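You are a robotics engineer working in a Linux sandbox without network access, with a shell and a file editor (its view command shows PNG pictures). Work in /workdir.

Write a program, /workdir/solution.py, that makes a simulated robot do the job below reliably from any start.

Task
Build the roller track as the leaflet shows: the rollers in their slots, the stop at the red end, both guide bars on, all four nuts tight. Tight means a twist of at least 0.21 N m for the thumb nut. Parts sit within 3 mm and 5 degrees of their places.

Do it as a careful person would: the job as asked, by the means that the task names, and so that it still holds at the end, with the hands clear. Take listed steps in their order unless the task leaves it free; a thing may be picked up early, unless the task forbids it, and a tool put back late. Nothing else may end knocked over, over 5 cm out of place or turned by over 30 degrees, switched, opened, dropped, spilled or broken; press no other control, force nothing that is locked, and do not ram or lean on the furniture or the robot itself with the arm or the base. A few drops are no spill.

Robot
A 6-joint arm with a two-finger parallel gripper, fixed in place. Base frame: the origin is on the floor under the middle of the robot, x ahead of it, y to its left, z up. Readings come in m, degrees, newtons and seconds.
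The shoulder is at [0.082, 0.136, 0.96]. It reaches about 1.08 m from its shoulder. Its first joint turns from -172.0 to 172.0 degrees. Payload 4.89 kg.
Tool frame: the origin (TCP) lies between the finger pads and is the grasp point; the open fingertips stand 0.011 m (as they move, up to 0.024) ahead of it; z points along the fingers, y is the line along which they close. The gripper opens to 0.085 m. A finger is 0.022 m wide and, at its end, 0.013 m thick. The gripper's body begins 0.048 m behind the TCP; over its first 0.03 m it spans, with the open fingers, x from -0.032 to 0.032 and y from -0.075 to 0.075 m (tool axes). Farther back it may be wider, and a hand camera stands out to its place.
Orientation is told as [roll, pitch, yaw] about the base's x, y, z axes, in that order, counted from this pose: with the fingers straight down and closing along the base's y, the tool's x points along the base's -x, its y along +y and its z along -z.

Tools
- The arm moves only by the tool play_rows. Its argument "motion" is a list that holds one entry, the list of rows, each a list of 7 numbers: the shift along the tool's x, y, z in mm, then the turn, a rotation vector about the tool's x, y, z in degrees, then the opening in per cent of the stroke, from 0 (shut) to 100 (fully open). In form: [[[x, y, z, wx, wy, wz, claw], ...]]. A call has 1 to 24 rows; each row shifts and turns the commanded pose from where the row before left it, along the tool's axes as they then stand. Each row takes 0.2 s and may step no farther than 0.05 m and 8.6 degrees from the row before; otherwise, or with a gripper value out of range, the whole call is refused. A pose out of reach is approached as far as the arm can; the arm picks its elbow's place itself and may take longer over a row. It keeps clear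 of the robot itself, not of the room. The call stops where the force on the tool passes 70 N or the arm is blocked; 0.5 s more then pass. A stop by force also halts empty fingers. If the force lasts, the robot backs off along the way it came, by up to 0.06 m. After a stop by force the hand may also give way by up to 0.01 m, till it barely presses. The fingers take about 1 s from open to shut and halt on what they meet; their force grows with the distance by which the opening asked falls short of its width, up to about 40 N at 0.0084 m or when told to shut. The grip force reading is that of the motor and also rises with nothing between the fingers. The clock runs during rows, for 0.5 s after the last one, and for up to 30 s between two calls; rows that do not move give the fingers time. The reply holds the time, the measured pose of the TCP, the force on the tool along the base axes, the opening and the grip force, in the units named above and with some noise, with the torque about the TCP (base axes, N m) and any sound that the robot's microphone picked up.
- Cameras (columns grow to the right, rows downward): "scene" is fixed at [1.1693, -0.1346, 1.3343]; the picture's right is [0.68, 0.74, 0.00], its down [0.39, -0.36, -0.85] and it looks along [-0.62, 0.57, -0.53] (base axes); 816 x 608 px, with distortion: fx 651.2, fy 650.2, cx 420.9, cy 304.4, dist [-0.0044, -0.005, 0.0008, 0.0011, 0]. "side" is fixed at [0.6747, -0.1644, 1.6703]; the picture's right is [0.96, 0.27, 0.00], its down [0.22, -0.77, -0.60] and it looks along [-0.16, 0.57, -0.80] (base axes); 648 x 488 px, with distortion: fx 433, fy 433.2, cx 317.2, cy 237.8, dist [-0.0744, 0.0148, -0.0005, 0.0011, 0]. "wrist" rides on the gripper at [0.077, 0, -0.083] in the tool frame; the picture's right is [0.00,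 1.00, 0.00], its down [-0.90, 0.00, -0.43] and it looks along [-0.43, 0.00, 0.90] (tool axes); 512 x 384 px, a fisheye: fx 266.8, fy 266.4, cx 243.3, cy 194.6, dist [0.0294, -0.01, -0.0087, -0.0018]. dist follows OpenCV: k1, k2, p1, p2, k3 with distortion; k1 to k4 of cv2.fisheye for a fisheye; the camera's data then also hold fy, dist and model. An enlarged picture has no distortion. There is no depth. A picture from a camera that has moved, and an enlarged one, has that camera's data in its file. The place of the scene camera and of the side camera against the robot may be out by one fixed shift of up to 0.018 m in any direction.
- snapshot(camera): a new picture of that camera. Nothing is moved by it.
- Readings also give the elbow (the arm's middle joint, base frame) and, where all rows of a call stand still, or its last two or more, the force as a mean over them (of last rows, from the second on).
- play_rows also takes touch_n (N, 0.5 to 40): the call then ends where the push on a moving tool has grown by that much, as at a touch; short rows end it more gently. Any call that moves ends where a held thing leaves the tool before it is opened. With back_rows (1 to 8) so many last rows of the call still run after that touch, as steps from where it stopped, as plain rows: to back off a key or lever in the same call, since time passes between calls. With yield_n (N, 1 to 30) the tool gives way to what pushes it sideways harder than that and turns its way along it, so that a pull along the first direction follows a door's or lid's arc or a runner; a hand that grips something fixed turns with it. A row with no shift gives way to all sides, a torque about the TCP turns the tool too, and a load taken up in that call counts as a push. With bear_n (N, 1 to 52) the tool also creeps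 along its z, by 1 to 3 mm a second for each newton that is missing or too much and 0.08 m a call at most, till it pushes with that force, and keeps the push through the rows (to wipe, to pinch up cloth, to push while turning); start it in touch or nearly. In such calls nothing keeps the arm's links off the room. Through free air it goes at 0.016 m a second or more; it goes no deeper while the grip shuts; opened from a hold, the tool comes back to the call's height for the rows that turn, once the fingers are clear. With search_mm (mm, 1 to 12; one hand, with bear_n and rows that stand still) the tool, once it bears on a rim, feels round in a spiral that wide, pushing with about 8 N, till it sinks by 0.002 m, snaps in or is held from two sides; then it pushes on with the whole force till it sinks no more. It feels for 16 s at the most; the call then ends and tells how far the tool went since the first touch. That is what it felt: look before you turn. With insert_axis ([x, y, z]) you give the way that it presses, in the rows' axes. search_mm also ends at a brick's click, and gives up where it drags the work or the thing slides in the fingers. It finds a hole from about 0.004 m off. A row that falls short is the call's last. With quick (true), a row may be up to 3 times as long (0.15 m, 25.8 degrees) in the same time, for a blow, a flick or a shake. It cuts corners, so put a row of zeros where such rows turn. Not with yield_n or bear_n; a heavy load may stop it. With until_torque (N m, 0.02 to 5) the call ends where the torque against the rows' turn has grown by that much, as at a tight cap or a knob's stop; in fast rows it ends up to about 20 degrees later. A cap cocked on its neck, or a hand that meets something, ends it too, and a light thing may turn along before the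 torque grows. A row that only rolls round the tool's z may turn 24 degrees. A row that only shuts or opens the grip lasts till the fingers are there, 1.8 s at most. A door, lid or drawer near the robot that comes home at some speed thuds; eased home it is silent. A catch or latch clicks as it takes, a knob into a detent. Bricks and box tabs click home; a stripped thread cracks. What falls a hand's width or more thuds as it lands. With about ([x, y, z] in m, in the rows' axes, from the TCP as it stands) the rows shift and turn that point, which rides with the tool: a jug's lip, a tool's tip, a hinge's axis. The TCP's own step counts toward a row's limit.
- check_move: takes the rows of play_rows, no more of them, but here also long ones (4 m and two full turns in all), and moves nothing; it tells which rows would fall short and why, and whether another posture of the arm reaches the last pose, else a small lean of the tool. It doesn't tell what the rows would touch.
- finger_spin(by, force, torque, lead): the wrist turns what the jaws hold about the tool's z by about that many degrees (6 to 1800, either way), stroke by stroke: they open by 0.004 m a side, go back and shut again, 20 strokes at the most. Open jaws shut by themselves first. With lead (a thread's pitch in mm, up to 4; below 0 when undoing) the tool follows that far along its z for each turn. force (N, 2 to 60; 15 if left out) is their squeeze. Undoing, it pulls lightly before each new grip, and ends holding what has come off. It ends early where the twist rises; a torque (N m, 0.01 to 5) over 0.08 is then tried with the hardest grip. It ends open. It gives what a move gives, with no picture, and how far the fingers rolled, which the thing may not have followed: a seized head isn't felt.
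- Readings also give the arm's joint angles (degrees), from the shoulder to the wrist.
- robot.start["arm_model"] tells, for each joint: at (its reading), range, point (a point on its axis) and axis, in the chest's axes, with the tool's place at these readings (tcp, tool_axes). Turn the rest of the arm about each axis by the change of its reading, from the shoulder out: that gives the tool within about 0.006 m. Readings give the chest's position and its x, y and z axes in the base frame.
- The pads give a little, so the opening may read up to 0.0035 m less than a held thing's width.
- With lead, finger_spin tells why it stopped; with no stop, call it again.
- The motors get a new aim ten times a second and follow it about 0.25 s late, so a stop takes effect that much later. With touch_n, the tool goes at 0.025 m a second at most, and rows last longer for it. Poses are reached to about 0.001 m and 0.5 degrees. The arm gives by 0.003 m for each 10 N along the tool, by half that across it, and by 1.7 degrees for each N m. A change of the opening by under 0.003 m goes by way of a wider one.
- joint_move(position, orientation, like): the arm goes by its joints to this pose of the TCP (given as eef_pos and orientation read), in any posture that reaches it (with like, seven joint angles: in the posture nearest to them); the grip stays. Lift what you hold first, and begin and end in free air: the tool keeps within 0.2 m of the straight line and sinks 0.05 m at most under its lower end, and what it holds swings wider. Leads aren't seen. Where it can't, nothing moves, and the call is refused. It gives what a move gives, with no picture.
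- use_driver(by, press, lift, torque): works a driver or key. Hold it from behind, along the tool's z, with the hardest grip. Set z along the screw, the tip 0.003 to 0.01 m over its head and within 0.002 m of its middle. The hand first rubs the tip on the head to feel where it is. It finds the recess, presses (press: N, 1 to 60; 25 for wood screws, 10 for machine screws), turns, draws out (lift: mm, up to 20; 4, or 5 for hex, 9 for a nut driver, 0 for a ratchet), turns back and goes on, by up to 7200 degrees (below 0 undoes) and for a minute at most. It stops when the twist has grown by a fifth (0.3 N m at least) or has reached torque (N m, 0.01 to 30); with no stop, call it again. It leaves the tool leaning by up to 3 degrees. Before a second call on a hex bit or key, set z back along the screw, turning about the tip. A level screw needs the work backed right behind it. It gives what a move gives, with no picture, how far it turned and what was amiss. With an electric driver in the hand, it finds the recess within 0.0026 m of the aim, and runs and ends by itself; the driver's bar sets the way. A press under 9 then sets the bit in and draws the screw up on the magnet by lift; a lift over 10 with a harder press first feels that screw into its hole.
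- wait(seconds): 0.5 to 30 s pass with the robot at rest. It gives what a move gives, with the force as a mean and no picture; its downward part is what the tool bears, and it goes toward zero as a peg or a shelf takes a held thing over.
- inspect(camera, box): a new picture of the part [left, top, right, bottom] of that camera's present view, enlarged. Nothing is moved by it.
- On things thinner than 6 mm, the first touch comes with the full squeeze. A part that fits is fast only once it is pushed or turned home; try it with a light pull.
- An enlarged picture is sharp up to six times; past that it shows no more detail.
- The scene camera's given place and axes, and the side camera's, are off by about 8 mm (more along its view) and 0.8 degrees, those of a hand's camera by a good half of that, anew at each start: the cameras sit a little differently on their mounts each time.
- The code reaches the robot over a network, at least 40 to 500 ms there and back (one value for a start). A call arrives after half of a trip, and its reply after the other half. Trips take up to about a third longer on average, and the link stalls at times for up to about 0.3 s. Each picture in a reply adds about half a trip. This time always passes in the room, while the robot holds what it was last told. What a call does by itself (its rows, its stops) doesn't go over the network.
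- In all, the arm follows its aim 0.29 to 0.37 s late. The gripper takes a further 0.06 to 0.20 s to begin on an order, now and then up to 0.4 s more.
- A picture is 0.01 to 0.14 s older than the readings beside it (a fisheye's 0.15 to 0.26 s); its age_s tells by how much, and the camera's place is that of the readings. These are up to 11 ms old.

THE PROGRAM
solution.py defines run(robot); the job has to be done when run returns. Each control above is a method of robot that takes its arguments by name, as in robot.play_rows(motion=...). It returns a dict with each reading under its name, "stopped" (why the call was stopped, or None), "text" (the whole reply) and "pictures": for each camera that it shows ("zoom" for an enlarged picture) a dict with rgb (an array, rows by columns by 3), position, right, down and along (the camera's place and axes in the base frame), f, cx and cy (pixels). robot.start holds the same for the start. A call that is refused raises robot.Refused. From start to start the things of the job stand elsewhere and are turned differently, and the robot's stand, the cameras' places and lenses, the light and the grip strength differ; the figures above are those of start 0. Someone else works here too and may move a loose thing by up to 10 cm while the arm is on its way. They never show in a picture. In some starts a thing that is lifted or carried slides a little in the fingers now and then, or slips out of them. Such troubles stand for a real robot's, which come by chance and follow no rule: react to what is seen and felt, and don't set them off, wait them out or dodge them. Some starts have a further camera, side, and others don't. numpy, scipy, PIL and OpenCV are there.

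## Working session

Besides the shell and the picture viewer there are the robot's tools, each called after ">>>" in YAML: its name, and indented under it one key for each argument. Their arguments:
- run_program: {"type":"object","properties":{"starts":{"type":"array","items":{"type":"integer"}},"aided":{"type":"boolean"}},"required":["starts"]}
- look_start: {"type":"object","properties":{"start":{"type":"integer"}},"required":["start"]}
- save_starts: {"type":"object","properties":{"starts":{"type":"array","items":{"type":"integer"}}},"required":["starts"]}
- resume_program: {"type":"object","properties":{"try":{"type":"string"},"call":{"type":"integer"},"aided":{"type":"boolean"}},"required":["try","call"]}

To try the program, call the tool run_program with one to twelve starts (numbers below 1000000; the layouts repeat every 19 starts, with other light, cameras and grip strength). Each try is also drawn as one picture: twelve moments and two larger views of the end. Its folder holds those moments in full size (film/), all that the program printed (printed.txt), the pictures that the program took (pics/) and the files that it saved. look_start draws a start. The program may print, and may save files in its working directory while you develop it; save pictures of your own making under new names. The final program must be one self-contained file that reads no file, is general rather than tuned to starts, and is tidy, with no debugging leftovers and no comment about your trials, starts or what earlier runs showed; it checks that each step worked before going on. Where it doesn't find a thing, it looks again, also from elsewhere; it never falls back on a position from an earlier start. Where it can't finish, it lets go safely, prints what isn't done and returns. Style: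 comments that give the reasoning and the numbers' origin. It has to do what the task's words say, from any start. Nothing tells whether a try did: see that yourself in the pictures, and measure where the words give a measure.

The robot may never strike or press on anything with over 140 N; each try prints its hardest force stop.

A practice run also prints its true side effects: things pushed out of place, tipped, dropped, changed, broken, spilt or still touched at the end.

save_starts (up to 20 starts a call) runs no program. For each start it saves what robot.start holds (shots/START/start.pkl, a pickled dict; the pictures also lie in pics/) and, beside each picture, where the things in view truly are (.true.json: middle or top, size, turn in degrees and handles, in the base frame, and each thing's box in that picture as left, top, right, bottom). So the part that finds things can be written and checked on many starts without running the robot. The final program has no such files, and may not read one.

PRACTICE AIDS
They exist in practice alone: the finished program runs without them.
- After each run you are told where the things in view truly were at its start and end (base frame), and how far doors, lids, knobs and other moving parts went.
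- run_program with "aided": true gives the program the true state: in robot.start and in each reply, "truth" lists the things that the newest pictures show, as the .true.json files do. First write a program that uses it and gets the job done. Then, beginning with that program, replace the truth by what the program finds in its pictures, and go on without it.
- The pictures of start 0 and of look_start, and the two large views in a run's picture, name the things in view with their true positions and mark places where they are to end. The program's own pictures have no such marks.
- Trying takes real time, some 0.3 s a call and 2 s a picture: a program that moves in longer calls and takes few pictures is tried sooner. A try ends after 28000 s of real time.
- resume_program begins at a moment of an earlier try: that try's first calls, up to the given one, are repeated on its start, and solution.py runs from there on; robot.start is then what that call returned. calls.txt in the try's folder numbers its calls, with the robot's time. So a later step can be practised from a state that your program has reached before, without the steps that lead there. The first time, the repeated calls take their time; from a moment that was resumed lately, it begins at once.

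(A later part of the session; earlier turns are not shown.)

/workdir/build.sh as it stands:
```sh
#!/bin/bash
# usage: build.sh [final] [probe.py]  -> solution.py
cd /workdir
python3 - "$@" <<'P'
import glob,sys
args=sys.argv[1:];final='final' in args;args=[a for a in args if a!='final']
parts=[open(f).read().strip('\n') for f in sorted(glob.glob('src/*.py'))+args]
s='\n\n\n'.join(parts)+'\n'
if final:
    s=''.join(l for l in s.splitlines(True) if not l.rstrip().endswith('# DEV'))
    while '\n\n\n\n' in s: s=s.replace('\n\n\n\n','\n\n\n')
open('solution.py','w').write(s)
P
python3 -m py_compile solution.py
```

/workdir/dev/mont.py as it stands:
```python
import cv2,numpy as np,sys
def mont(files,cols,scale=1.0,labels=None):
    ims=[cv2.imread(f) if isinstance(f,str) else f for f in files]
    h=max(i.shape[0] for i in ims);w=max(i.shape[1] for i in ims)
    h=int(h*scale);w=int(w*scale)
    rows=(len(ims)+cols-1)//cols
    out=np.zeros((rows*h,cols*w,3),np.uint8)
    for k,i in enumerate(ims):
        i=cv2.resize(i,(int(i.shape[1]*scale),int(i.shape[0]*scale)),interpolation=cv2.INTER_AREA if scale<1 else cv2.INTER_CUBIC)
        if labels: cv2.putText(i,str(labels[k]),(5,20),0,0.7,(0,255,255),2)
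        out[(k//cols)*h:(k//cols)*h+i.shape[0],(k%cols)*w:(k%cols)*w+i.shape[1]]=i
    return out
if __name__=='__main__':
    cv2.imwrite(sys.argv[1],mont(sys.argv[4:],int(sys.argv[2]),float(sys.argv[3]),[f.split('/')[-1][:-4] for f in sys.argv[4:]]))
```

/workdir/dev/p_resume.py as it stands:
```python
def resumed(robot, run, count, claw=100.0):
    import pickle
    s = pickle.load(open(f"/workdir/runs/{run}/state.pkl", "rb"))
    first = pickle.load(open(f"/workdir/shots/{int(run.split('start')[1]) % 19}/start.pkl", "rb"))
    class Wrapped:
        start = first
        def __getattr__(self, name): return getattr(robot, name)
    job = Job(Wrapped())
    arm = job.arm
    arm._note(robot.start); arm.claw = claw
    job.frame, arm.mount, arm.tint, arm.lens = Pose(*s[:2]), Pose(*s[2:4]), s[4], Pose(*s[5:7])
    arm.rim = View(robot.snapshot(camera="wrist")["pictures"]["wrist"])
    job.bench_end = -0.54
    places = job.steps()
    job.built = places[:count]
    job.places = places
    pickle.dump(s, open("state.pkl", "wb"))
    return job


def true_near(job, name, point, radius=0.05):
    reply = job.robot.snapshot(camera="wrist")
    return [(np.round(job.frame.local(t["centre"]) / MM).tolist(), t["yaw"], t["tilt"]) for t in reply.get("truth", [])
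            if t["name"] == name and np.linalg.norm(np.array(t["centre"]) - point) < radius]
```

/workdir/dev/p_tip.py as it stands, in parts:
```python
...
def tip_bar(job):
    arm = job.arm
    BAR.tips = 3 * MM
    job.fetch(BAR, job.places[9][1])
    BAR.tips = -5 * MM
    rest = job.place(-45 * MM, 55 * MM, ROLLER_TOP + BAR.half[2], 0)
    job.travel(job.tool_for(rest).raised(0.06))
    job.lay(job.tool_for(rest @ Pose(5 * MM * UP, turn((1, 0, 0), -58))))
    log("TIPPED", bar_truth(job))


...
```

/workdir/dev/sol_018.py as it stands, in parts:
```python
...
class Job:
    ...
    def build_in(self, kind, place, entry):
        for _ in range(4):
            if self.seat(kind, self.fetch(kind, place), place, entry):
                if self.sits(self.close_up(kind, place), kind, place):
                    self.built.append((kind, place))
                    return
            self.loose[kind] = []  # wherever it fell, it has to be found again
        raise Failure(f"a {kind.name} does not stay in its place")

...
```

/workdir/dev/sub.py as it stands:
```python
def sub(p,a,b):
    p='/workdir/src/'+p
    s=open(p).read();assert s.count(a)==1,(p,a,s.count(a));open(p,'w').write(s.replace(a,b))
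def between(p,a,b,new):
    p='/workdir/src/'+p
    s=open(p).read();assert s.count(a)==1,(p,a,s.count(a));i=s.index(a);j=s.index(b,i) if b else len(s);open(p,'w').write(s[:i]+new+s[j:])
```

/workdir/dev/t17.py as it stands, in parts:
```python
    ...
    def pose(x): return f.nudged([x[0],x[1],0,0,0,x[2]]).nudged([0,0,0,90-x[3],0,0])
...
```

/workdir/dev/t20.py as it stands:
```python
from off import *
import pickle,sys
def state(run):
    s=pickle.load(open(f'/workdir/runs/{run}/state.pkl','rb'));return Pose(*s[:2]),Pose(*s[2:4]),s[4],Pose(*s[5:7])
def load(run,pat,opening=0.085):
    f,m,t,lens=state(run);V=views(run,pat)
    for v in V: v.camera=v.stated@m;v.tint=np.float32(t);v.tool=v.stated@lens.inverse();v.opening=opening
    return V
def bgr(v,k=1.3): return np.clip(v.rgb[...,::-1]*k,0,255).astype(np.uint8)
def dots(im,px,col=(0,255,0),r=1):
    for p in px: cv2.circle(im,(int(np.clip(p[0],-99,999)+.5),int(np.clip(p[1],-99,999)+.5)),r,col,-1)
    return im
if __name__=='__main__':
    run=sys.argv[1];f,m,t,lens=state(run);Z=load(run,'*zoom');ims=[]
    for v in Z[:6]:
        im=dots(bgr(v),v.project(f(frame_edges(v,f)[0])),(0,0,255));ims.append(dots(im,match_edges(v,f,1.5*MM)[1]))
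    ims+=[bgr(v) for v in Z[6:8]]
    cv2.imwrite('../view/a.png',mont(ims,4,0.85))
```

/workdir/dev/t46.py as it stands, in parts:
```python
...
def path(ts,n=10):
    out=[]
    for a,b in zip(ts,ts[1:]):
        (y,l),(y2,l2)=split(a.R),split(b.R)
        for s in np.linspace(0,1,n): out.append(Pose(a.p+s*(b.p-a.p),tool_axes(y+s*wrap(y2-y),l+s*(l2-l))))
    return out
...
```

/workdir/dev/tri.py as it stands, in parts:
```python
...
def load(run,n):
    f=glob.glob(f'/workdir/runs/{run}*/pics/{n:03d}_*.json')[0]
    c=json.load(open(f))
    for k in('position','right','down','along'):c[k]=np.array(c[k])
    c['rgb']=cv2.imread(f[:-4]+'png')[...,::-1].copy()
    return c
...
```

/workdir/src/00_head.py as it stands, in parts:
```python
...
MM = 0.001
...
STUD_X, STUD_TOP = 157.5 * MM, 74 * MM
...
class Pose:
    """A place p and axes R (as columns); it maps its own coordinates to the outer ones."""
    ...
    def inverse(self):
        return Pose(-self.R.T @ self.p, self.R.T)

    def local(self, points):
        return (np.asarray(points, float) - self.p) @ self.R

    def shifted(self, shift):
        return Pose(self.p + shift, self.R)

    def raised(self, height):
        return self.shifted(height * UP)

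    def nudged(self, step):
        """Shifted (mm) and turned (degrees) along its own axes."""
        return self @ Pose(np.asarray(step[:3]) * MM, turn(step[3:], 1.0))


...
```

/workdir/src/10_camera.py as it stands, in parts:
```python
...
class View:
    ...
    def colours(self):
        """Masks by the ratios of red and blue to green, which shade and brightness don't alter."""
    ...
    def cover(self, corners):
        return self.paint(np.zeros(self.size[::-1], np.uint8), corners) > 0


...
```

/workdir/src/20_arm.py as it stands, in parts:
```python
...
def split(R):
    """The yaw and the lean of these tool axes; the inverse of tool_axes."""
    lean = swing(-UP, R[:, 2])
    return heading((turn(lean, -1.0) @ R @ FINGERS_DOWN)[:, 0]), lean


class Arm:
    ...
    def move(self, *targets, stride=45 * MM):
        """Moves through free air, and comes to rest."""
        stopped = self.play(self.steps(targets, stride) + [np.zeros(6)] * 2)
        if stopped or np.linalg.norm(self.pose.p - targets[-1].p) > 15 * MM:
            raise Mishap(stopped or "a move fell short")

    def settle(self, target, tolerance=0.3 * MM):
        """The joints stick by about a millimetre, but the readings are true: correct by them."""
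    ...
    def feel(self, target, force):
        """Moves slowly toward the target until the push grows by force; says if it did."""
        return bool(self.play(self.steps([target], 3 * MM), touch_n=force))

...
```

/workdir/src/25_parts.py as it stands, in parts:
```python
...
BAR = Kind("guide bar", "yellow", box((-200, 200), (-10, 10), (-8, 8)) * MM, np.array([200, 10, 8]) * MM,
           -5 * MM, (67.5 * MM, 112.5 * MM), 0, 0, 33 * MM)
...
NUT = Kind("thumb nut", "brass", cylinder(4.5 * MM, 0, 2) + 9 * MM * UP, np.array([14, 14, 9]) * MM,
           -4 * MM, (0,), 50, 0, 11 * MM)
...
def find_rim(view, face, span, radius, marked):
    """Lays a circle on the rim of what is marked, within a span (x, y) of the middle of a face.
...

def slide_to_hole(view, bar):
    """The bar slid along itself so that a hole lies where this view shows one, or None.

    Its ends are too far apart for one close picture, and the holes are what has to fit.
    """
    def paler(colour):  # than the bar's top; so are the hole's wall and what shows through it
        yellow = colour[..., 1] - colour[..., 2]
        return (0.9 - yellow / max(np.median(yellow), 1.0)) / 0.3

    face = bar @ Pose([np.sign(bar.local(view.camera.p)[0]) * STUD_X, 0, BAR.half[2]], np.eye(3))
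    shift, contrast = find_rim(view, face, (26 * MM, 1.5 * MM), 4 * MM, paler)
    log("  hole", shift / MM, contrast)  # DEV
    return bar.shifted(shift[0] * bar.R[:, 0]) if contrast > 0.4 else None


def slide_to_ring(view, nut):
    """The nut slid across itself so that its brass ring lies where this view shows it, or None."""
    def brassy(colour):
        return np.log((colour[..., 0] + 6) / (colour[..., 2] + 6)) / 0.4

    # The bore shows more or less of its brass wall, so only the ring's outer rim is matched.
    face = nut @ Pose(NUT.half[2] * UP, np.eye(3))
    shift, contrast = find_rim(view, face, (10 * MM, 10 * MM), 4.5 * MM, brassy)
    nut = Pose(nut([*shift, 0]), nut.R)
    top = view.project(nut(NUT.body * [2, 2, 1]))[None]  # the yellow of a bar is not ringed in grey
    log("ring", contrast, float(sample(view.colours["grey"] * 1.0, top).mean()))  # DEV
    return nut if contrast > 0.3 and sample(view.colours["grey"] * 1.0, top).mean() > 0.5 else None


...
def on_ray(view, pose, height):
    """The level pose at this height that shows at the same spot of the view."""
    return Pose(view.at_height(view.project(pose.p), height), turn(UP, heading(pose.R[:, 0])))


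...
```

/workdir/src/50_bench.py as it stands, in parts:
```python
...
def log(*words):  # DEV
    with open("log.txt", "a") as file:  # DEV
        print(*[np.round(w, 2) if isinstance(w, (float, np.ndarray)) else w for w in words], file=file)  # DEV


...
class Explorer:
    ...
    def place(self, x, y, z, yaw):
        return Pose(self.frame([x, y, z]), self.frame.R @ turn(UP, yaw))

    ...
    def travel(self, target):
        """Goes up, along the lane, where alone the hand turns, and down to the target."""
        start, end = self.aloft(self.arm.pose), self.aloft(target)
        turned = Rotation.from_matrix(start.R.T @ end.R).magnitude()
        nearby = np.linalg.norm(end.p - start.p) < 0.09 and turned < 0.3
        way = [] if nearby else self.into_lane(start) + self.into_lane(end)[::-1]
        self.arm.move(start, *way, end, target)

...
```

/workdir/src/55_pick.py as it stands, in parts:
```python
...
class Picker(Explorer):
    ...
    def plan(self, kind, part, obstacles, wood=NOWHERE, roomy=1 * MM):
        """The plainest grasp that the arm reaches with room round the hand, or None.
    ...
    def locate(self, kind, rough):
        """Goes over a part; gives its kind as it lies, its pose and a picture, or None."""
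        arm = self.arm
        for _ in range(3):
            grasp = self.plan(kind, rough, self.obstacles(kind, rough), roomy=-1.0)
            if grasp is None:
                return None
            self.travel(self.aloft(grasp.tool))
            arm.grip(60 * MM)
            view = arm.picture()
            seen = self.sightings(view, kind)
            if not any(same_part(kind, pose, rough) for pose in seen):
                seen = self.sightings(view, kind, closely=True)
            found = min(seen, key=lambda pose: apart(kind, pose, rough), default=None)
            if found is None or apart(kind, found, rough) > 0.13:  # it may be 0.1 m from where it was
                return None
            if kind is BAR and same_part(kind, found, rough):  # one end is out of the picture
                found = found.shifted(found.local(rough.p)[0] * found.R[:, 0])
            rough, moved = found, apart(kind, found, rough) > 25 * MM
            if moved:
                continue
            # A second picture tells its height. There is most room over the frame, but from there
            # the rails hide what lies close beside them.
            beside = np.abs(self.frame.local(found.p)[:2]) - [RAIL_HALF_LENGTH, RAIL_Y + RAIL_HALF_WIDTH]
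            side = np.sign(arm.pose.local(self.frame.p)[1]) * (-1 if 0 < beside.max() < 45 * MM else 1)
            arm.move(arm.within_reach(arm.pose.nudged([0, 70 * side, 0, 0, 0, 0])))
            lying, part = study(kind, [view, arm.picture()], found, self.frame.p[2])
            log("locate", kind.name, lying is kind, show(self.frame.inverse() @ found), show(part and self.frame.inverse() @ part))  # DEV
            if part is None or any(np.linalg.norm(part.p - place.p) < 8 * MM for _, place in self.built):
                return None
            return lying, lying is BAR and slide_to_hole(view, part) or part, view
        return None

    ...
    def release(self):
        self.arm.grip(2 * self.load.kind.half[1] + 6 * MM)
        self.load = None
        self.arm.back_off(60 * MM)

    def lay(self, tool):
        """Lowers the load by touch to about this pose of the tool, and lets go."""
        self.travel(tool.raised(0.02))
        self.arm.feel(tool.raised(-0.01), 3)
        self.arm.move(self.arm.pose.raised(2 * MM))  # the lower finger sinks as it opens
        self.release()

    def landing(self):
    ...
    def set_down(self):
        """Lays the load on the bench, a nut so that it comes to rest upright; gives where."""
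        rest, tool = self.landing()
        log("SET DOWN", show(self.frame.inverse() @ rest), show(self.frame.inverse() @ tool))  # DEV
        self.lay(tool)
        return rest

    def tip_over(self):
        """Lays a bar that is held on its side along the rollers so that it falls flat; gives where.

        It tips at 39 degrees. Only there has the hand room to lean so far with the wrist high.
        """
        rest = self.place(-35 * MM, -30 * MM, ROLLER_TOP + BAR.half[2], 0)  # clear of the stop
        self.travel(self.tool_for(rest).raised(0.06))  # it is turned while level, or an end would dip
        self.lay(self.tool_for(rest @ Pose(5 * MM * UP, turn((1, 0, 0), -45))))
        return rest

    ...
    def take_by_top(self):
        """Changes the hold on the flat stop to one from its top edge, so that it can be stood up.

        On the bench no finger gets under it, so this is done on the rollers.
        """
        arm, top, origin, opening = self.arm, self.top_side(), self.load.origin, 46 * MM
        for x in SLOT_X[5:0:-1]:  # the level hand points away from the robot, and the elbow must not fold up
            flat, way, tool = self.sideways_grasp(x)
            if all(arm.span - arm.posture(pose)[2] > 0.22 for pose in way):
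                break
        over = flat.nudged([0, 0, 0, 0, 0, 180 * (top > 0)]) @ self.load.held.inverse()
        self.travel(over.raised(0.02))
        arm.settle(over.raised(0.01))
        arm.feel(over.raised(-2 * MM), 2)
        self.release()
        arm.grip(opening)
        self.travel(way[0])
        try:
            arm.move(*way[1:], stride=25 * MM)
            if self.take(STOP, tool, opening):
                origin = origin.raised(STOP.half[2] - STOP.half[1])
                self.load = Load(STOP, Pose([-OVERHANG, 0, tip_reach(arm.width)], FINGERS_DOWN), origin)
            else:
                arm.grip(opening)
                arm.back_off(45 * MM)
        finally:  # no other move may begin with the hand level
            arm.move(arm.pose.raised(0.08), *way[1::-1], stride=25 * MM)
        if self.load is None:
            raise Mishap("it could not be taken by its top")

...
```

```bash
cd /workdir && python3 - <<'E'
import sys; sys.path.insert(0,'dev')
from sub import *
sub('25_parts.py','def slide_to_hole(view, bar):','def slide_to_hole(view, bar, span=26 * MM):')
sub('25_parts.py','max(np.median(yellow), 1.0)','max(np.percentile(yellow, 60), 1.0)')
sub('25_parts.py','(26 * MM, 1.5 * MM), 4 * MM, paler)','(span, 1.5 * MM), 4 * MM, paler)')
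sub('25_parts.py','if contrast > 0.4 else None','if contrast > 0.55 else None  # its end gives 0.2')
sub('55_pick.py','found = found.shifted(found.local(rough.p)[0] * found.R[:, 0])','found = found.shifted(found.local(on_ray(view, rough, found.p[2]).p)[0] * found.R[:, 0])')
sub('55_pick.py','''            return lying, lying is BAR and slide_to_hole(view, part) or part, view
''','''            exact = slide_to_hole(view, part, 0.1) if lying is BAR else part
            if exact is not None:
                return lying, exact, view
            rough = part.nudged([60 * np.sign(part.local(view.camera.p)[0]), 0, 0, 0, 0, 0])  # its hole is further out
''')
sub('55_pick.py','''        for _ in range(3):
            grasp = self.plan(kind, rough''','''        for _ in range(4):
            grasp = self.plan(kind, rough''')
sub('55_pick.py','''    def lay(self, tool):
        """Lowers the load by touch to about this pose of the tool, and lets go."""
        self.travel(tool.raised(0.02))
        self.arm.feel(tool.raised(-0.01), 3)
        self.arm.move(self.arm.pose.raised(2 * MM))  # the lower finger sinks as it opens
        self.release()
''','''    def lay(self, tool, drop=0.0):
        """Lowers the load by touch to about this pose of the tool, and lets go."""
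        self.travel(tool.raised(0.02))
        self.arm.settle(tool.raised(0.01), 0.6 * MM)
        self.arm.feel(tool.raised(-0.01), 3)
        self.arm.move(self.arm.pose.raised(drop))
        self.release()
''')
sub('55_pick.py','''        self.lay(tool)
''','''        self.lay(tool, 2 * MM * (self.load.kind is NUT))  # the lower corners of leaned fingers sink as they open
''')
sub('55_pick.py','''        over = flat.nudged([0, 0, 0, 0, 0, 180 * (top > 0)]) @ self.load.held.inverse()
        self.travel(over.raised(0.02))
        arm.settle(over.raised(0.01))
        arm.feel(over.raised(-2 * MM), 2)
        self.release()
''','''        self.lay(flat.nudged([0, 0, 0, 0, 0, 180 * (top > 0)]) @ self.load.held.inverse())
''')
sub('55_pick.py','self.place(-35 * MM, -30 * MM,','self.place(-67.5 * MM, -30 * MM,')
E
./build.sh && cd dev && cat > t48.py <<'E'
from t40 import *
def P(a,b): return Pose(np.array(a.split(),float)*MM,Rotation.from_euler('xyz',np.array(b.split(),float),degrees=True).as_matrix())
res=[]
for run in [d.split('/')[-1] for d in sorted(glob.glob('../runs/037*'))]+['044_start100']:
    fr=state(run)[0];W=load(run,'*wrist',0.06);last=None
    for l in open(f'../runs/{run}/log.txt'):
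        if l.startswith('locate'): last=l
        m=re.match(r'near \[(.*?)\] \[(.*?)\] grasp \[(.*?)\] \[(.*?)\]',l)
        if not m or 'guide bar True' not in last: continue
        part=fr@P(m[1],m[2]);tool=part@P(m[3],m[4])
        c=[v for v in W if np.linalg.norm((v.tool.p-tool.p)[:2])<0.04 and v.tool.p[2]<0.91 and v.colours['yellow'][v.cover(part(BAR.body))&~v.hidden].mean()>0.5]
        if not c: print(run,'no view');continue
        v=c[0];o=[]
        for e in (-90,-60,-30,0,30,60,90):
            cs=[];S.log=lambda *a:cs.append(a[-1])
            r=S.slide_to_hole(v,part.nudged([e,0,0,0,0,0]),0.1)
            o.append('%s/%.2f'%('-' if r is None else '%.1f'%(part.local(r.p)[0]/MM),cs[0]))
        print(run,m[1],*o)
E
python3 t48.py 2>&1 | grep -v Warn
```

```text
037_start100 -82.8 222.8 7.9 -/0.22 -/0.41 -0.3/0.82 -0.3/0.80 -0.3/0.75 -0.3/0.72 -0.3/0.61
037_start100 -39.6 167.5 7.9 -/0.19 -/0.38 -0.3/0.80 -0.3/0.80 -0.3/0.80 -0.3/0.80 -0.3/0.80
037_start101 44.2 213.8 7.8 -/0.20 -/0.40 -0.3/0.79 -0.3/0.79 -0.3/0.79 -0.3/0.79 -0.3/0.78
037_start101 44.0 215.1 7.9 -/0.21 -/0.38 -0.3/0.79 -0.3/0.79 -0.3/0.79 -0.3/0.79 -0.3/0.79
037_start101 42.3 213.7 7.9 -/0.24 -/0.26 1.5/0.73 1.5/0.73 1.5/0.74 1.5/0.74 1.5/0.73
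037_start101 21.9 160.9 7.4 -/0.23 -/0.49 -0.6/0.82 -0.6/0.81 -0.6/0.80 -0.6/0.79 -0.6/0.76
037_start102 65.3 201.3 8.1 -/0.22 -/0.46 -0.6/0.77 -0.6/0.74 -0.6/0.59 -/0.45 -/0.37
037_start102 4.9 165.2 7.9 -/0.21 -/0.38 -0.1/0.80 -0.1/0.80 -0.1/0.80 -0.1/0.80 -0.1/0.80
037_start103 -32.5 224.2 7.9 -/0.21 -/0.44 -0.6/0.78 -0.6/0.79 -0.6/0.79 -0.6/0.80 -0.6/0.80
037_start103 -49.6 155.6 7.9 -/0.25 -/0.41 -0.3/0.79 -0.3/0.79 -0.3/0.78 -0.3/0.76 -0.3/0.70
037_start104 -54.9 230.9 7.8 -/0.22 -/0.40 0.1/0.82 0.1/0.82 0.1/0.82 0.2/0.82 0.1/0.82
037_start104 -14.8 160.7 8.0 -/0.22 -/0.38 -0.1/0.82 -0.1/0.80 -0.1/0.78 -0.2/0.74 -0.1/0.68
037_start105 57.7 209.7 8.0 -/0.27 -/0.38 0.0/0.79 0.0/0.80 0.0/0.80 0.0/0.79 0.0/0.76
037_start105 -49.2 169.5 8.1 -/0.16 -/0.39 -0.0/0.81 0.0/0.80 0.0/0.77 0.0/0.70 0.0/0.61
037_start105 -50.4 170.8 7.9 -/0.22 -/0.52 -0.7/0.83 -0.7/0.83 -0.7/0.83 -0.7/0.83 -0.7/0.83
037_start105 -49.4 172.5 7.9 -/0.27 -/0.36 0.1/0.73 0.1/0.73 0.1/0.73 0.2/0.73 0.2/0.73
037_start106 -29.2 222.8 7.9 -/0.22 -/0.35 -0.3/0.79 -0.3/0.76 -0.3/0.64 -/0.52 -/0.43
037_start106 -69.8 169.4 7.9 -/0.22 -/0.39 -0.3/0.80 -0.3/0.74 -0.3/0.64 -/0.51 -/0.43
037_start107 -0.4 202.5 8.0 -/0.24 -/0.36 0.0/0.79 0.0/0.79 0.0/0.79 0.0/0.79 0.0/0.79
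037_start107 no view
037_start108 -117.9 244.9 7.9 -/0.21 -/0.42 -0.1/0.83 -0.1/0.83 -0.1/0.82 -0.1/0.82 -0.1/0.82
037_start108 -99.8 166.9 7.9 -/0.21 -/0.21 0.0/0.82 0.0/0.82 0.0/0.82 0.0/0.82 0.0/0.81
037_start109 -44.8 212.6 7.8 -/0.20 -/0.44 -0.2/0.82 -0.1/0.82 -0.1/0.82 -0.2/0.82 -0.1/0.82
037_start109 -62.9 174.0 7.9 -/0.21 -/0.42 -0.3/0.82 -0.3/0.82 -0.3/0.81 -0.3/0.80 -0.3/0.75
037_start110 -35.1 256.4 8.0 -/0.25 -/0.42 -0.5/0.81 -0.4/0.81 -0.4/0.81 -0.5/0.80 -0.5/0.81
037_start110 -57.7 165.7 7.8 -/0.24 -/0.40 -0.1/0.82 -0.1/0.81 -0.2/0.79 -0.1/0.77 -0.1/0.74
037_start111 -20.9 191.8 8.0 -/0.22 -/0.38 -0.3/0.75 -0.3/0.76 -0.3/0.76 -0.3/0.77 -0.3/0.77
037_start111 6.4 167.5 7.9 -/0.20 -/0.53 -0.6/0.81 -0.6/0.81 -0.6/0.81 -0.6/0.81 -0.6/0.81
044_start100 -82.6 222.8 7.8 -/0.24 -/0.44 -0.4/0.82 -0.4/0.78 -0.3/0.70 -0.3/0.62 -/0.52
044_start100 -45.0 44.5 55.6 -/0.22 -/0.22 -0.3/0.87 -0.3/0.86 -0.3/0.86 -0.3/0.86 -0.3/0.86
044_start100 -38.9 166.8 7.8 -/0.28 -/0.38 -0.3/0.80 -0.3/0.80 -0.3/0.80 -0.3/0.80 -0.3/0.80
044_start100 -43.8 43.0 55.7 -/0.22 -0.3/0.74 -0.3/0.85 -0.3/0.81 -0.3/0.68 -/0.53 -/0.43
```

```bash
cd /workdir && python3 - <<'E'
import sys; sys.path.insert(0,'dev')
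from sub import *
between('25_parts.py','def slide_to_hole(','def slide_to_ring','''def slide_to_hole(view, bar):
    """The bar slid along itself so that a hole lies where this view shows one, or None.

    Its ends are too far apart for one close picture, and the holes are what has to fit.
    """
    def paler(colour):  # than the bar's top; so are the hole's wall and what shows through it
        yellow = colour[..., 1] - colour[..., 2]
        return (0.9 - yellow / max(np.median(yellow), 20.0)) / 0.3

    hole = np.sign(bar.local(view.camera.p)[0]) * STUD_X
    for slide in np.array([0, 45, -45, 90, -90]) * MM:  # the sheen varies, so each look is short
        face = bar @ Pose([hole + slide, 0, BAR.half[2]], np.eye(3))
        shift, contrast = find_rim(view, face, (26 * MM, 1.5 * MM), 4 * MM, paler)
        log("  hole", slide / MM, shift / MM, contrast)  # DEV
        if contrast > 0.55:  # a hole gives about 0.8, the bar's end 0.2
            return bar.shifted((slide + shift[0]) * bar.R[:, 0])
    return None


''')
sub('55_pick.py','slide_to_hole(view, part, 0.1)','slide_to_hole(view, part)')
E
./build.sh && cd dev && sed -i 's/,0.1)$/)/; s/cs\[0\]/cs[-1]/' t48.py && python3 t48.py 2>&1 | grep -v Warn
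```

```text
037_start100 -82.8 222.8 7.9 -0.3/0.82 -0.3/0.82 -0.3/0.80 -0.3/0.82 -0.3/0.82 -0.3/0.80 -0.3/0.82
037_start100 -39.6 167.5 7.9 -0.3/0.80 -0.3/0.80 -0.3/0.80 -0.3/0.80 -0.3/0.80 -0.3/0.80 -0.3/0.80
037_start101 44.2 213.8 7.8 -0.3/0.79 -0.3/0.79 -0.3/0.79 -0.3/0.79 -0.3/0.79 -0.3/0.79 -0.3/0.79
037_start101 44.0 215.1 7.9 -0.3/0.79 -0.3/0.79 -0.3/0.79 -0.3/0.79 -0.3/0.79 -0.3/0.79 -0.3/0.79
037_start101 42.3 213.7 7.9 1.5/0.73 1.5/0.73 1.5/0.73 1.5/0.73 1.5/0.73 1.5/0.73 1.5/0.73
037_start101 21.9 160.9 7.4 -0.6/0.81 -0.6/0.82 -0.6/0.81 -0.6/0.81 -0.6/0.82 -0.6/0.81 -0.6/0.81
037_start102 65.3 201.3 8.1 -0.6/0.78 -0.6/0.77 -0.6/0.75 -0.6/0.78 -0.6/0.77 -0.6/0.75 -0.6/0.78
037_start102 4.9 165.2 7.9 -0.1/0.80 -0.1/0.80 -0.1/0.80 -0.1/0.80 -0.1/0.80 -0.1/0.80 -0.1/0.80
037_start103 -32.5 224.2 7.9 -0.6/0.79 -0.6/0.80 -0.6/0.79 -0.6/0.79 -0.6/0.80 -0.6/0.79 -0.6/0.79
037_start103 -49.6 155.6 7.9 -0.3/0.79 -0.3/0.79 -0.3/0.79 -0.3/0.79 -0.3/0.79 -0.3/0.79 -0.3/0.79
037_start104 -54.9 230.9 7.8 0.1/0.82 0.1/0.82 0.2/0.82 0.1/0.82 0.1/0.82 0.2/0.82 0.1/0.82
037_start104 -14.8 160.7 8.0 -0.1/0.82 -0.1/0.81 -0.1/0.81 -0.1/0.82 -0.1/0.81 -0.2/0.81 -0.1/0.82
037_start105 57.7 209.7 8.0 0.0/0.80 0.0/0.80 0.0/0.80 0.0/0.80 0.0/0.80 0.0/0.80 0.0/0.80
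037_start105 -49.2 169.5 8.1 0.0/0.81 0.0/0.81 -0.0/0.81 0.0/0.81 0.0/0.81 0.0/0.81 0.0/0.81
037_start105 -50.4 170.8 7.9 -0.8/0.83 -0.8/0.83 -0.7/0.83 -0.7/0.83 -0.7/0.83 -0.8/0.83 -0.7/0.83
037_start105 -49.4 172.5 7.9 0.1/0.73 0.1/0.73 0.1/0.73 0.1/0.73 0.1/0.73 0.1/0.73 0.2/0.73
037_start106 -29.2 222.8 7.9 -0.3/0.79 -0.3/0.78 -0.3/0.77 -0.3/0.79 -0.3/0.78 -0.3/0.77 -0.3/0.79
037_start106 -69.8 169.4 7.9 -0.3/0.79 -0.3/0.79 -0.3/0.76 -0.3/0.79 -0.3/0.79 -0.3/0.76 -0.3/0.79
037_start107 -0.4 202.5 8.0 0.0/0.79 0.0/0.79 0.0/0.79 0.0/0.79 0.0/0.79 0.0/0.79 0.0/0.79
037_start107 no view
037_start108 -117.9 244.9 7.9 -0.1/0.83 -0.1/0.83 -0.1/0.83 -0.1/0.83 -0.1/0.83 -0.1/0.83 -0.1/0.83
037_start108 -99.8 166.9 7.9 0.0/0.82 0.0/0.82 0.0/0.82 0.0/0.82 0.0/0.82 0.0/0.82 0.0/0.82
037_start109 -44.8 212.6 7.8 -0.1/0.82 -0.1/0.82 -0.2/0.82 -0.1/0.82 -0.1/0.82 -0.2/0.82 -0.1/0.82
037_start109 -62.9 174.0 7.9 -0.3/0.82 -0.3/0.82 -0.3/0.82 -0.3/0.82 -0.3/0.82 -0.3/0.82 -0.3/0.82
037_start110 -35.1 256.4 8.0 -0.4/0.81 -0.4/0.81 -0.5/0.81 -0.4/0.81 -0.4/0.81 -0.5/0.81 -0.5/0.81
037_start110 -57.7 165.7 7.8 -0.2/0.82 -0.1/0.82 -0.1/0.81 -0.1/0.82 -0.2/0.82 -0.1/0.81 -0.1/0.82
037_start111 -20.9 191.8 8.0 -0.3/0.76 -0.3/0.77 -0.3/0.76 -0.3/0.76 -0.3/0.77 -0.3/0.76 -0.3/0.76
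037_start111 6.4 167.5 7.9 -0.6/0.81 -0.6/0.81 -0.6/0.81 -0.6/0.81 -0.6/0.81 -0.6/0.81 -0.6/0.81
044_start100 -82.6 222.8 7.8 -0.4/0.81 -0.4/0.82 -0.4/0.78 -0.4/0.81 -0.4/0.82 -0.5/0.78 -0.4/0.81
044_start100 -45.0 44.5 55.6 -0.3/0.86 -0.3/0.87 -0.3/0.86 -0.3/0.86 -0.3/0.87 -0.3/0.86 -0.3/0.86
044_start100 -38.9 166.8 7.8 -0.3/0.80 -0.3/0.80 -0.3/0.80 -0.3/0.80 -0.3/0.80 -0.3/0.80 -0.3/0.80
044_start100 -43.8 43.0 55.7 -0.3/0.84 -0.3/0.85 -0.3/0.84 -0.3/0.84 -0.3/0.85 -0.3/0.84 -0.3/0.84
```

```bash
cd /workdir && sed -i 's/turn((1, 0, 0), -58)/turn((1, 0, 0), -60)/' dev/p_tip.py && ./build.sh dev/p_resume.py dev/p_tip.py
```

```text
(no output)
```

>>> resume_program:
  try: "037_start100"
  call: 322
  aided: true

```text
start 100: the program ran to its end; ended at 961 s after 259 calls; force stops 0; side effects: none; picture: runs/045_start100/film.png
truly, at the start (base frame, m): track roller middle [0.039, 0.694, 0.752], turned 126.0 degrees; track roller middle [0.09, 0.596, 0.766], turned -45.0 degrees; track roller middle [0.129, 0.557, 0.766], turned -45.0 degrees; track roller middle [0.169, 0.517, 0.766], turned -45.0 degrees; track roller middle [0.573, 0.134, 0.766], turned -53.0 degrees; track roller middle [0.607, 0.089, 0.766], turned -53.0 degrees; track roller middle [0.641, 0.045, 0.766], turned -53.0 degrees; track roller middle [0.674, 0.0, 0.766], turned -53.0 degrees; end stop middle [0.273, 0.806, 0.761], turned 167.0 degrees; guide bar middle [0.449, 0.553, 0.748], turned -44.0 degrees; guide bar middle [0.421, 0.462, 0.748], turned -45.0 degrees; thumb nut middle [0.708, 0.3, 0.749], turned -27.0 degrees; thumb nut middle [0.728, 0.183, 0.749], turned -90.0 degrees; thumb nut middle [0.632, 0.37, 0.749], turned -68.0 degrees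; thumb nut middle [0.777, 0.248, 0.749], turned -88.0 degrees; roller holder middle [0.624, 0.067, 0.755], turned -53.0 degrees
truly, at the end (base frame, m):
```

```bash
cd /workdir && cut -c1-200 runs/045_start100/log.txt | grep -v "trial\|hole" | grep "^[a-zA-Z]* " | grep -v "^joint"; cat runs/045_start100/printed.txt
```

```text
survey [1, 0, 2, 9] end -0.54 [-80.7 348.7 133.5] [64.0 0.0 -4.7]
locate guide bar True [-83.9 223.0 8.0] [0.0 0.0 0.6] [-84.0 222.8 8.0] [0.0 0.0 0.6]
near [-82.6 222.8 7.9] [0.0 0.1 0.6] grasp [-67.5 0.0 26.4] [180.0 0.0 180.0] 32.0
lifted [-68.0 -0.0 27.1] [-180.0 0.0 -180.0] 20.3 30.9 [-0.36  0.   -1.08]
release at [-112.6 78.1 74.4] [-120.0 -0.1 179.9] [([-45.0, 55.0, 61.0], -45.0, 60), ([-39.0, 139.0, 8.0], -45.0, 0)]
TIPPED [([-45.0, 63.0, 58.0], -46.0, 90), ([-39.0, 139.0, 8.0], -45.0, 0)]
survey [1, 0, 3, 9] end -0.54 [-84.6 365.9 133.5] [64.0 0.0 -7.6]
locate guide bar False [-52.4 66.8 8.0] [0.0 0.0 178.9] [-21.1 64.1 57.9] [-0.9 -0.0 178.9]
near [-20.9 63.9 57.8] [-0.9 -0.0 179.0] grasp [0.0 -0.0 26.7] [180.0 0.0 180.0] 28.0
lifted [-0.5 0.0 27.5] [-180.0 0.3 -180.0] 15.8 30.7 [ 0.05 -0.36 -1.27]
before tip [([-45.0, 63.0, 114.0], -46.0, 90), ([-39.0, 139.0, 8.0], -45.0, 0)] 15.8
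release at [-67.4 -11.4 80.1] [135.0 -0.2 0.1] [([-92.0, -31.0, 61.0], -45.0, 136), ([-39.0, 139.0, 8.0], -45.0, 0)]
after [([-91.0, -22.0, 56.0], -45.0, 180), ([-39.0, 139.0, 8.0], -45.0, 0)]
locate guide bar True [-106.7 -14.4 8.0] [0.0 0.0 179.4] [-92.0 -19.7 54.3] [1.1 0.8 179.9]
near [-91.8 -20.3 54.7] [1.1 0.9 179.9] grasp [-112.5 -0.0 18.4] [180.0 0.0 180.0] 32.0
lifted [-112.2 -0.0 18.3] [180.0 0.3 180.0] 19.9 30.5 [-0.12  0.21 -0.92]
in hand [-112.5 0.4 17.7] [179.9 0.9 179.8] 19.9
seat [-0.38  0.1  28.67] [-0.1  0.1 -0.6] [-0.11 -0.1  -0.04] touched
search [ 0.4   0.74 -0.13] [-0.6  0.3 -1.3] stopped in row 10: the force on the tool changed by as much as was asked; the commanded pose now lies on the row's line, as far along as the tool got
release at [112.6 -90.3 72.5] [180.0 -0.7 -0.1] [([1.0, -91.0, 53.0], -45.0, 180), ([-39.0, 139.0, 8.0], -45.0, 0)]
shows guide bar 7345 1.0
BUILT guide bar 709.7
locate guide bar True [-24.3 140.1 8.0] [0.0 0.0 -179.8] [-38.7 139.7 8.0] [0.0 0.0 -179.8]
drag [-0.12 28.    0.  ] [ 0.42 28.1  -0.14] [-1.4 -3.1  7.1] time_s: 741.1
locate guide bar True [-42.0 167.8 8.0] [0.0 0.0 178.5] [-38.9 167.8 8.0] [0.0 0.0 178.4]
near [-39.3 167.4 7.8] [-0.0 0.1 178.4] grasp [-67.5 0.0 26.4] [180.0 0.0 180.0] 32.0
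lifted [-66.9 -0.0 26.8] [180.0 -0.0 180.0] 19.8 31.3 [ 0.2   0.14 -0.74]
release at [22.4 77.9 74.0] [119.7 0.0 -0.2] []
TIPPED []
survey [1, 0, 2, 9] end -0.54 [-75.8 387.2 133.5] [64.0 0.0 -2.9]
locate guide bar False [-52.1 59.1 8.0] [0.0 0.0 0.5] [-83.5 61.7 57.9] [0.2 -0.0 0.2]
near [-83.8 61.9 58.0] [0.2 -0.1 0.3] grasp [-0.0 0.0 26.7] [180.0 0.0 180.0] 28.0
lifted [-0.4 -0.0 27.0] [-180.0 0.1 -180.0] 15.9 31.4 [-0.34 -0.33 -1.07]
SET DOWN [-88.9 169.1 10.0] [0.0 0.0 0.0] [-89.2 169.1 37.0] [-180.0 -0.1 -180.0]
release at [-89.1 167.9 36.8] [-179.9 0.0 -179.9] []
locate guide bar False [-87.6 167.4 8.0] [0.0 0.0 0.1] [-88.5 168.0 10.0] [0.0 0.0 0.1]
near [-88.6 167.9 9.9] [0.0 -0.1 0.1] grasp [0.0 0.0 26.7] [180.0 0.0 180.0] 28.0
lifted [0.3 0.0 26.4] [180.0 0.1 180.0] 16.1 30.6 [ 0.2  -0.47 -1.17]
before tip [] 16.1
release at [-66.6 -12.1 79.5] [-135.0 0.0 179.8] []
after []
locate guide bar True [-28.7 -21.5 8.0] [0.0 0.0 -0.7] [-67.5 -21.3 56.7] [-1.2 -0.1 -0.4]
near [-27.9 -21.4 56.5] [-1.2 -0.5 -0.3] grasp [-67.5 0.0 18.4] [180.0 0.0 180.0] 32.0
lifted [-67.8 0.0 19.4] [180.0 -0.1 180.0] 19.9 30.7 [-0.08  0.08 -1.03]
in hand [-68.3 -0.1 19.4] [-180.0 -0.4 179.9] 19.9
seat [-0.26  0.47  1.17] [ 0.9 -0.5 -0.9] [-0.03 -0.03  0.04] touched
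release at [-68.7 91.5 73.1] [180.0 0.5 180.0] []
shows guide bar 10808 1.0
BUILT guide bar 960.5
```

View /workdir/runs/045_start100/film.png

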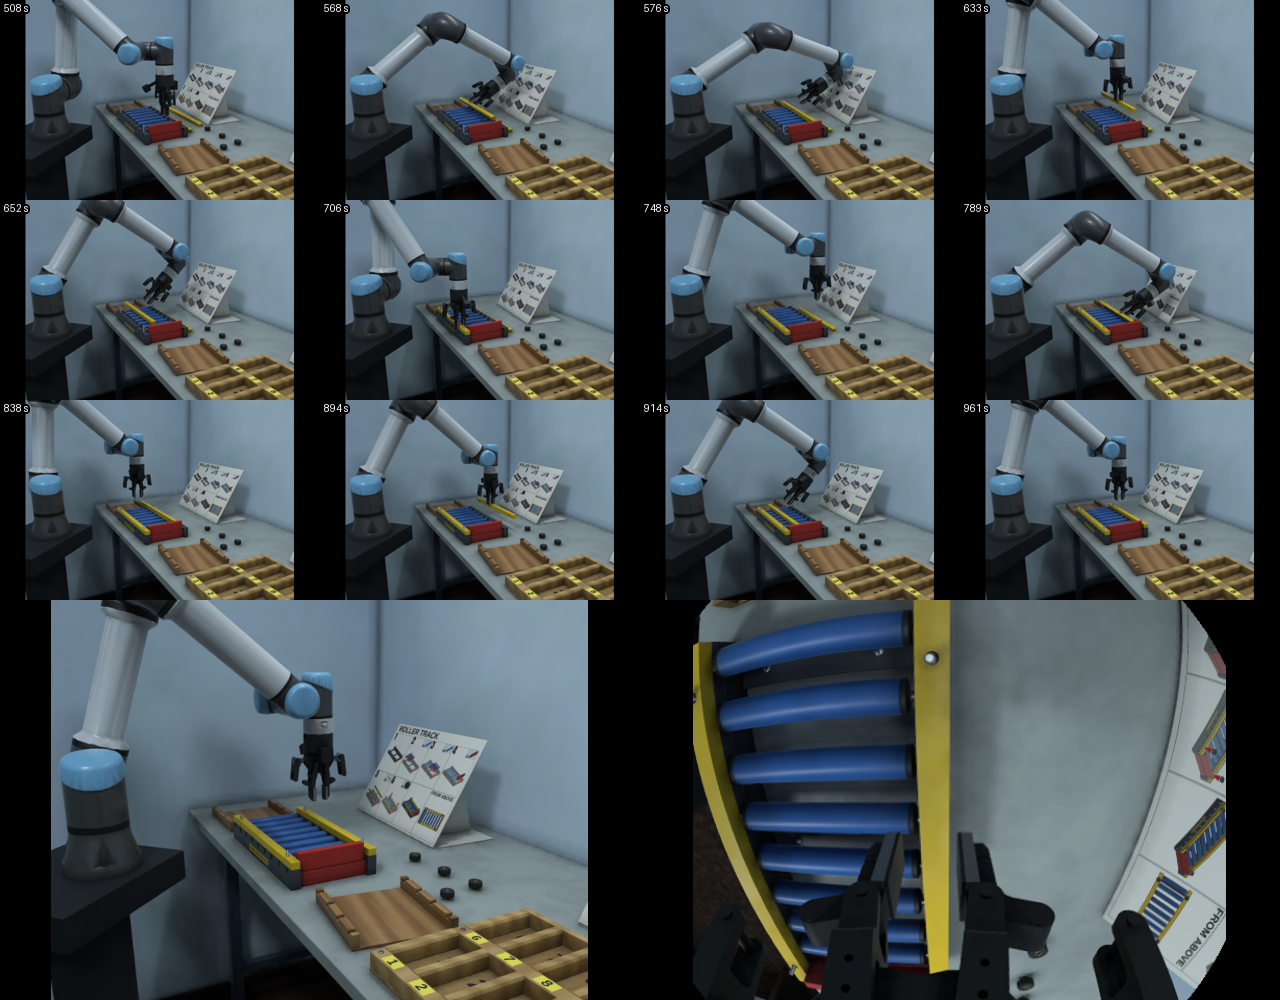

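```bash
cd /workdir && ls runs/045_start100; ls runs/045_start100/pics | grep png | tr '\n' ' '; echo; grep -n "inspect\|snapshot" runs/045_start100/calls.txt | tail -60 | awk '{print $2,$4}' | tr '\n' ';'
```

```text
calls.txt
film
film.png
log.txt
pics
printed.txt
solution.py
state.pkl
369_zoom.png 370_wrist.png 373_wrist.png 375_wrist.png 377_wrist.png 379_wrist.png 381_wrist.png 383_wrist.png 387_wrist.png 389_wrist.png 392_zoom.png 408_scene.png 411_scene.png 414_wrist.png 416_wrist.png 418_wrist.png 420_wrist.png 422_wrist.png 424_wrist.png 428_wrist.png 430_wrist.png 433_zoom.png 440_scene.png 450_scene.png 453_scene.png 456_wrist.png 458_wrist.png 461_zoom.png 474_zoom.png 483_scene.png 486_zoom.png 489_wrist.png 492_wrist.png 494_wrist.png 508_wrist.png 511_wrist.png 513_wrist.png 516_zoom.png 534_scene.png 537_scene.png 541_wrist.png 543_wrist.png 545_wrist.png 547_wrist.png 549_wrist.png 551_wrist.png 554_wrist.png 556_wrist.png 560_zoom.png 576_scene.png 581_wrist.png 583_wrist.png 586_zoom.png 594_scene.png 604_scene.png 607_scene.png 610_wrist.png 612_wrist.png 615_zoom.png 624_zoom.png 632_scene.png 635_zoom.png 
513.7 snapshot;516.8 snapshot;520.6 snapshot;524.3 snapshot;527.7 snapshot;531.3 snapshot;539.6 snapshot;541.2 snapshot;546.2 inspect;572.5 snapshot;575.9 snapshot;582.9 snapshot;586.0 snapshot;589.8 snapshot;593.4 snapshot;596.7 snapshot;600.2 snapshot;608.0 snapshot;609.7 snapshot;621.9 inspect;633.4 snapshot;648.8 snapshot;652.4 snapshot;657.5 snapshot;659.2 snapshot;673.8 inspect;692.9 inspect;706.3 snapshot;709.7 inspect;714.7 snapshot;718.2 snapshot;719.9 snapshot;750.3 snapshot;753.5 snapshot;755.2 snapshot;760.5 inspect;789.5 snapshot;793.1 snapshot;802.4 snapshot;805.6 snapshot;809.3 snapshot;813.1 snapshot;816.4 snapshot;820.0 snapshot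;828.0 snapshot;829.7 snapshot;840.2 inspect;865.5 snapshot;873.1 snapshot;874.8 snapshot;881.8 inspect;894.5 snapshot;910.2 snapshot;913.6 snapshot;918.6 snapshot;920.3 snapshot;930.4 inspect;944.9 inspect;957.0 snapshot;960.6 inspect;
```

```bash
cd /workdir/runs/045_start100/pics && python3 /workdir/dev/mont.py /workdir/view/a.png 3 0.9 392_zoom.png 433_zoom.png 461_zoom.png 474_zoom.png 486_zoom.png 624_zoom.png; ls | grep -v png | tail -5
```

```text
612_wrist.json
615_zoom.json
624_zoom.json
632_scene.json
635_zoom.json
```

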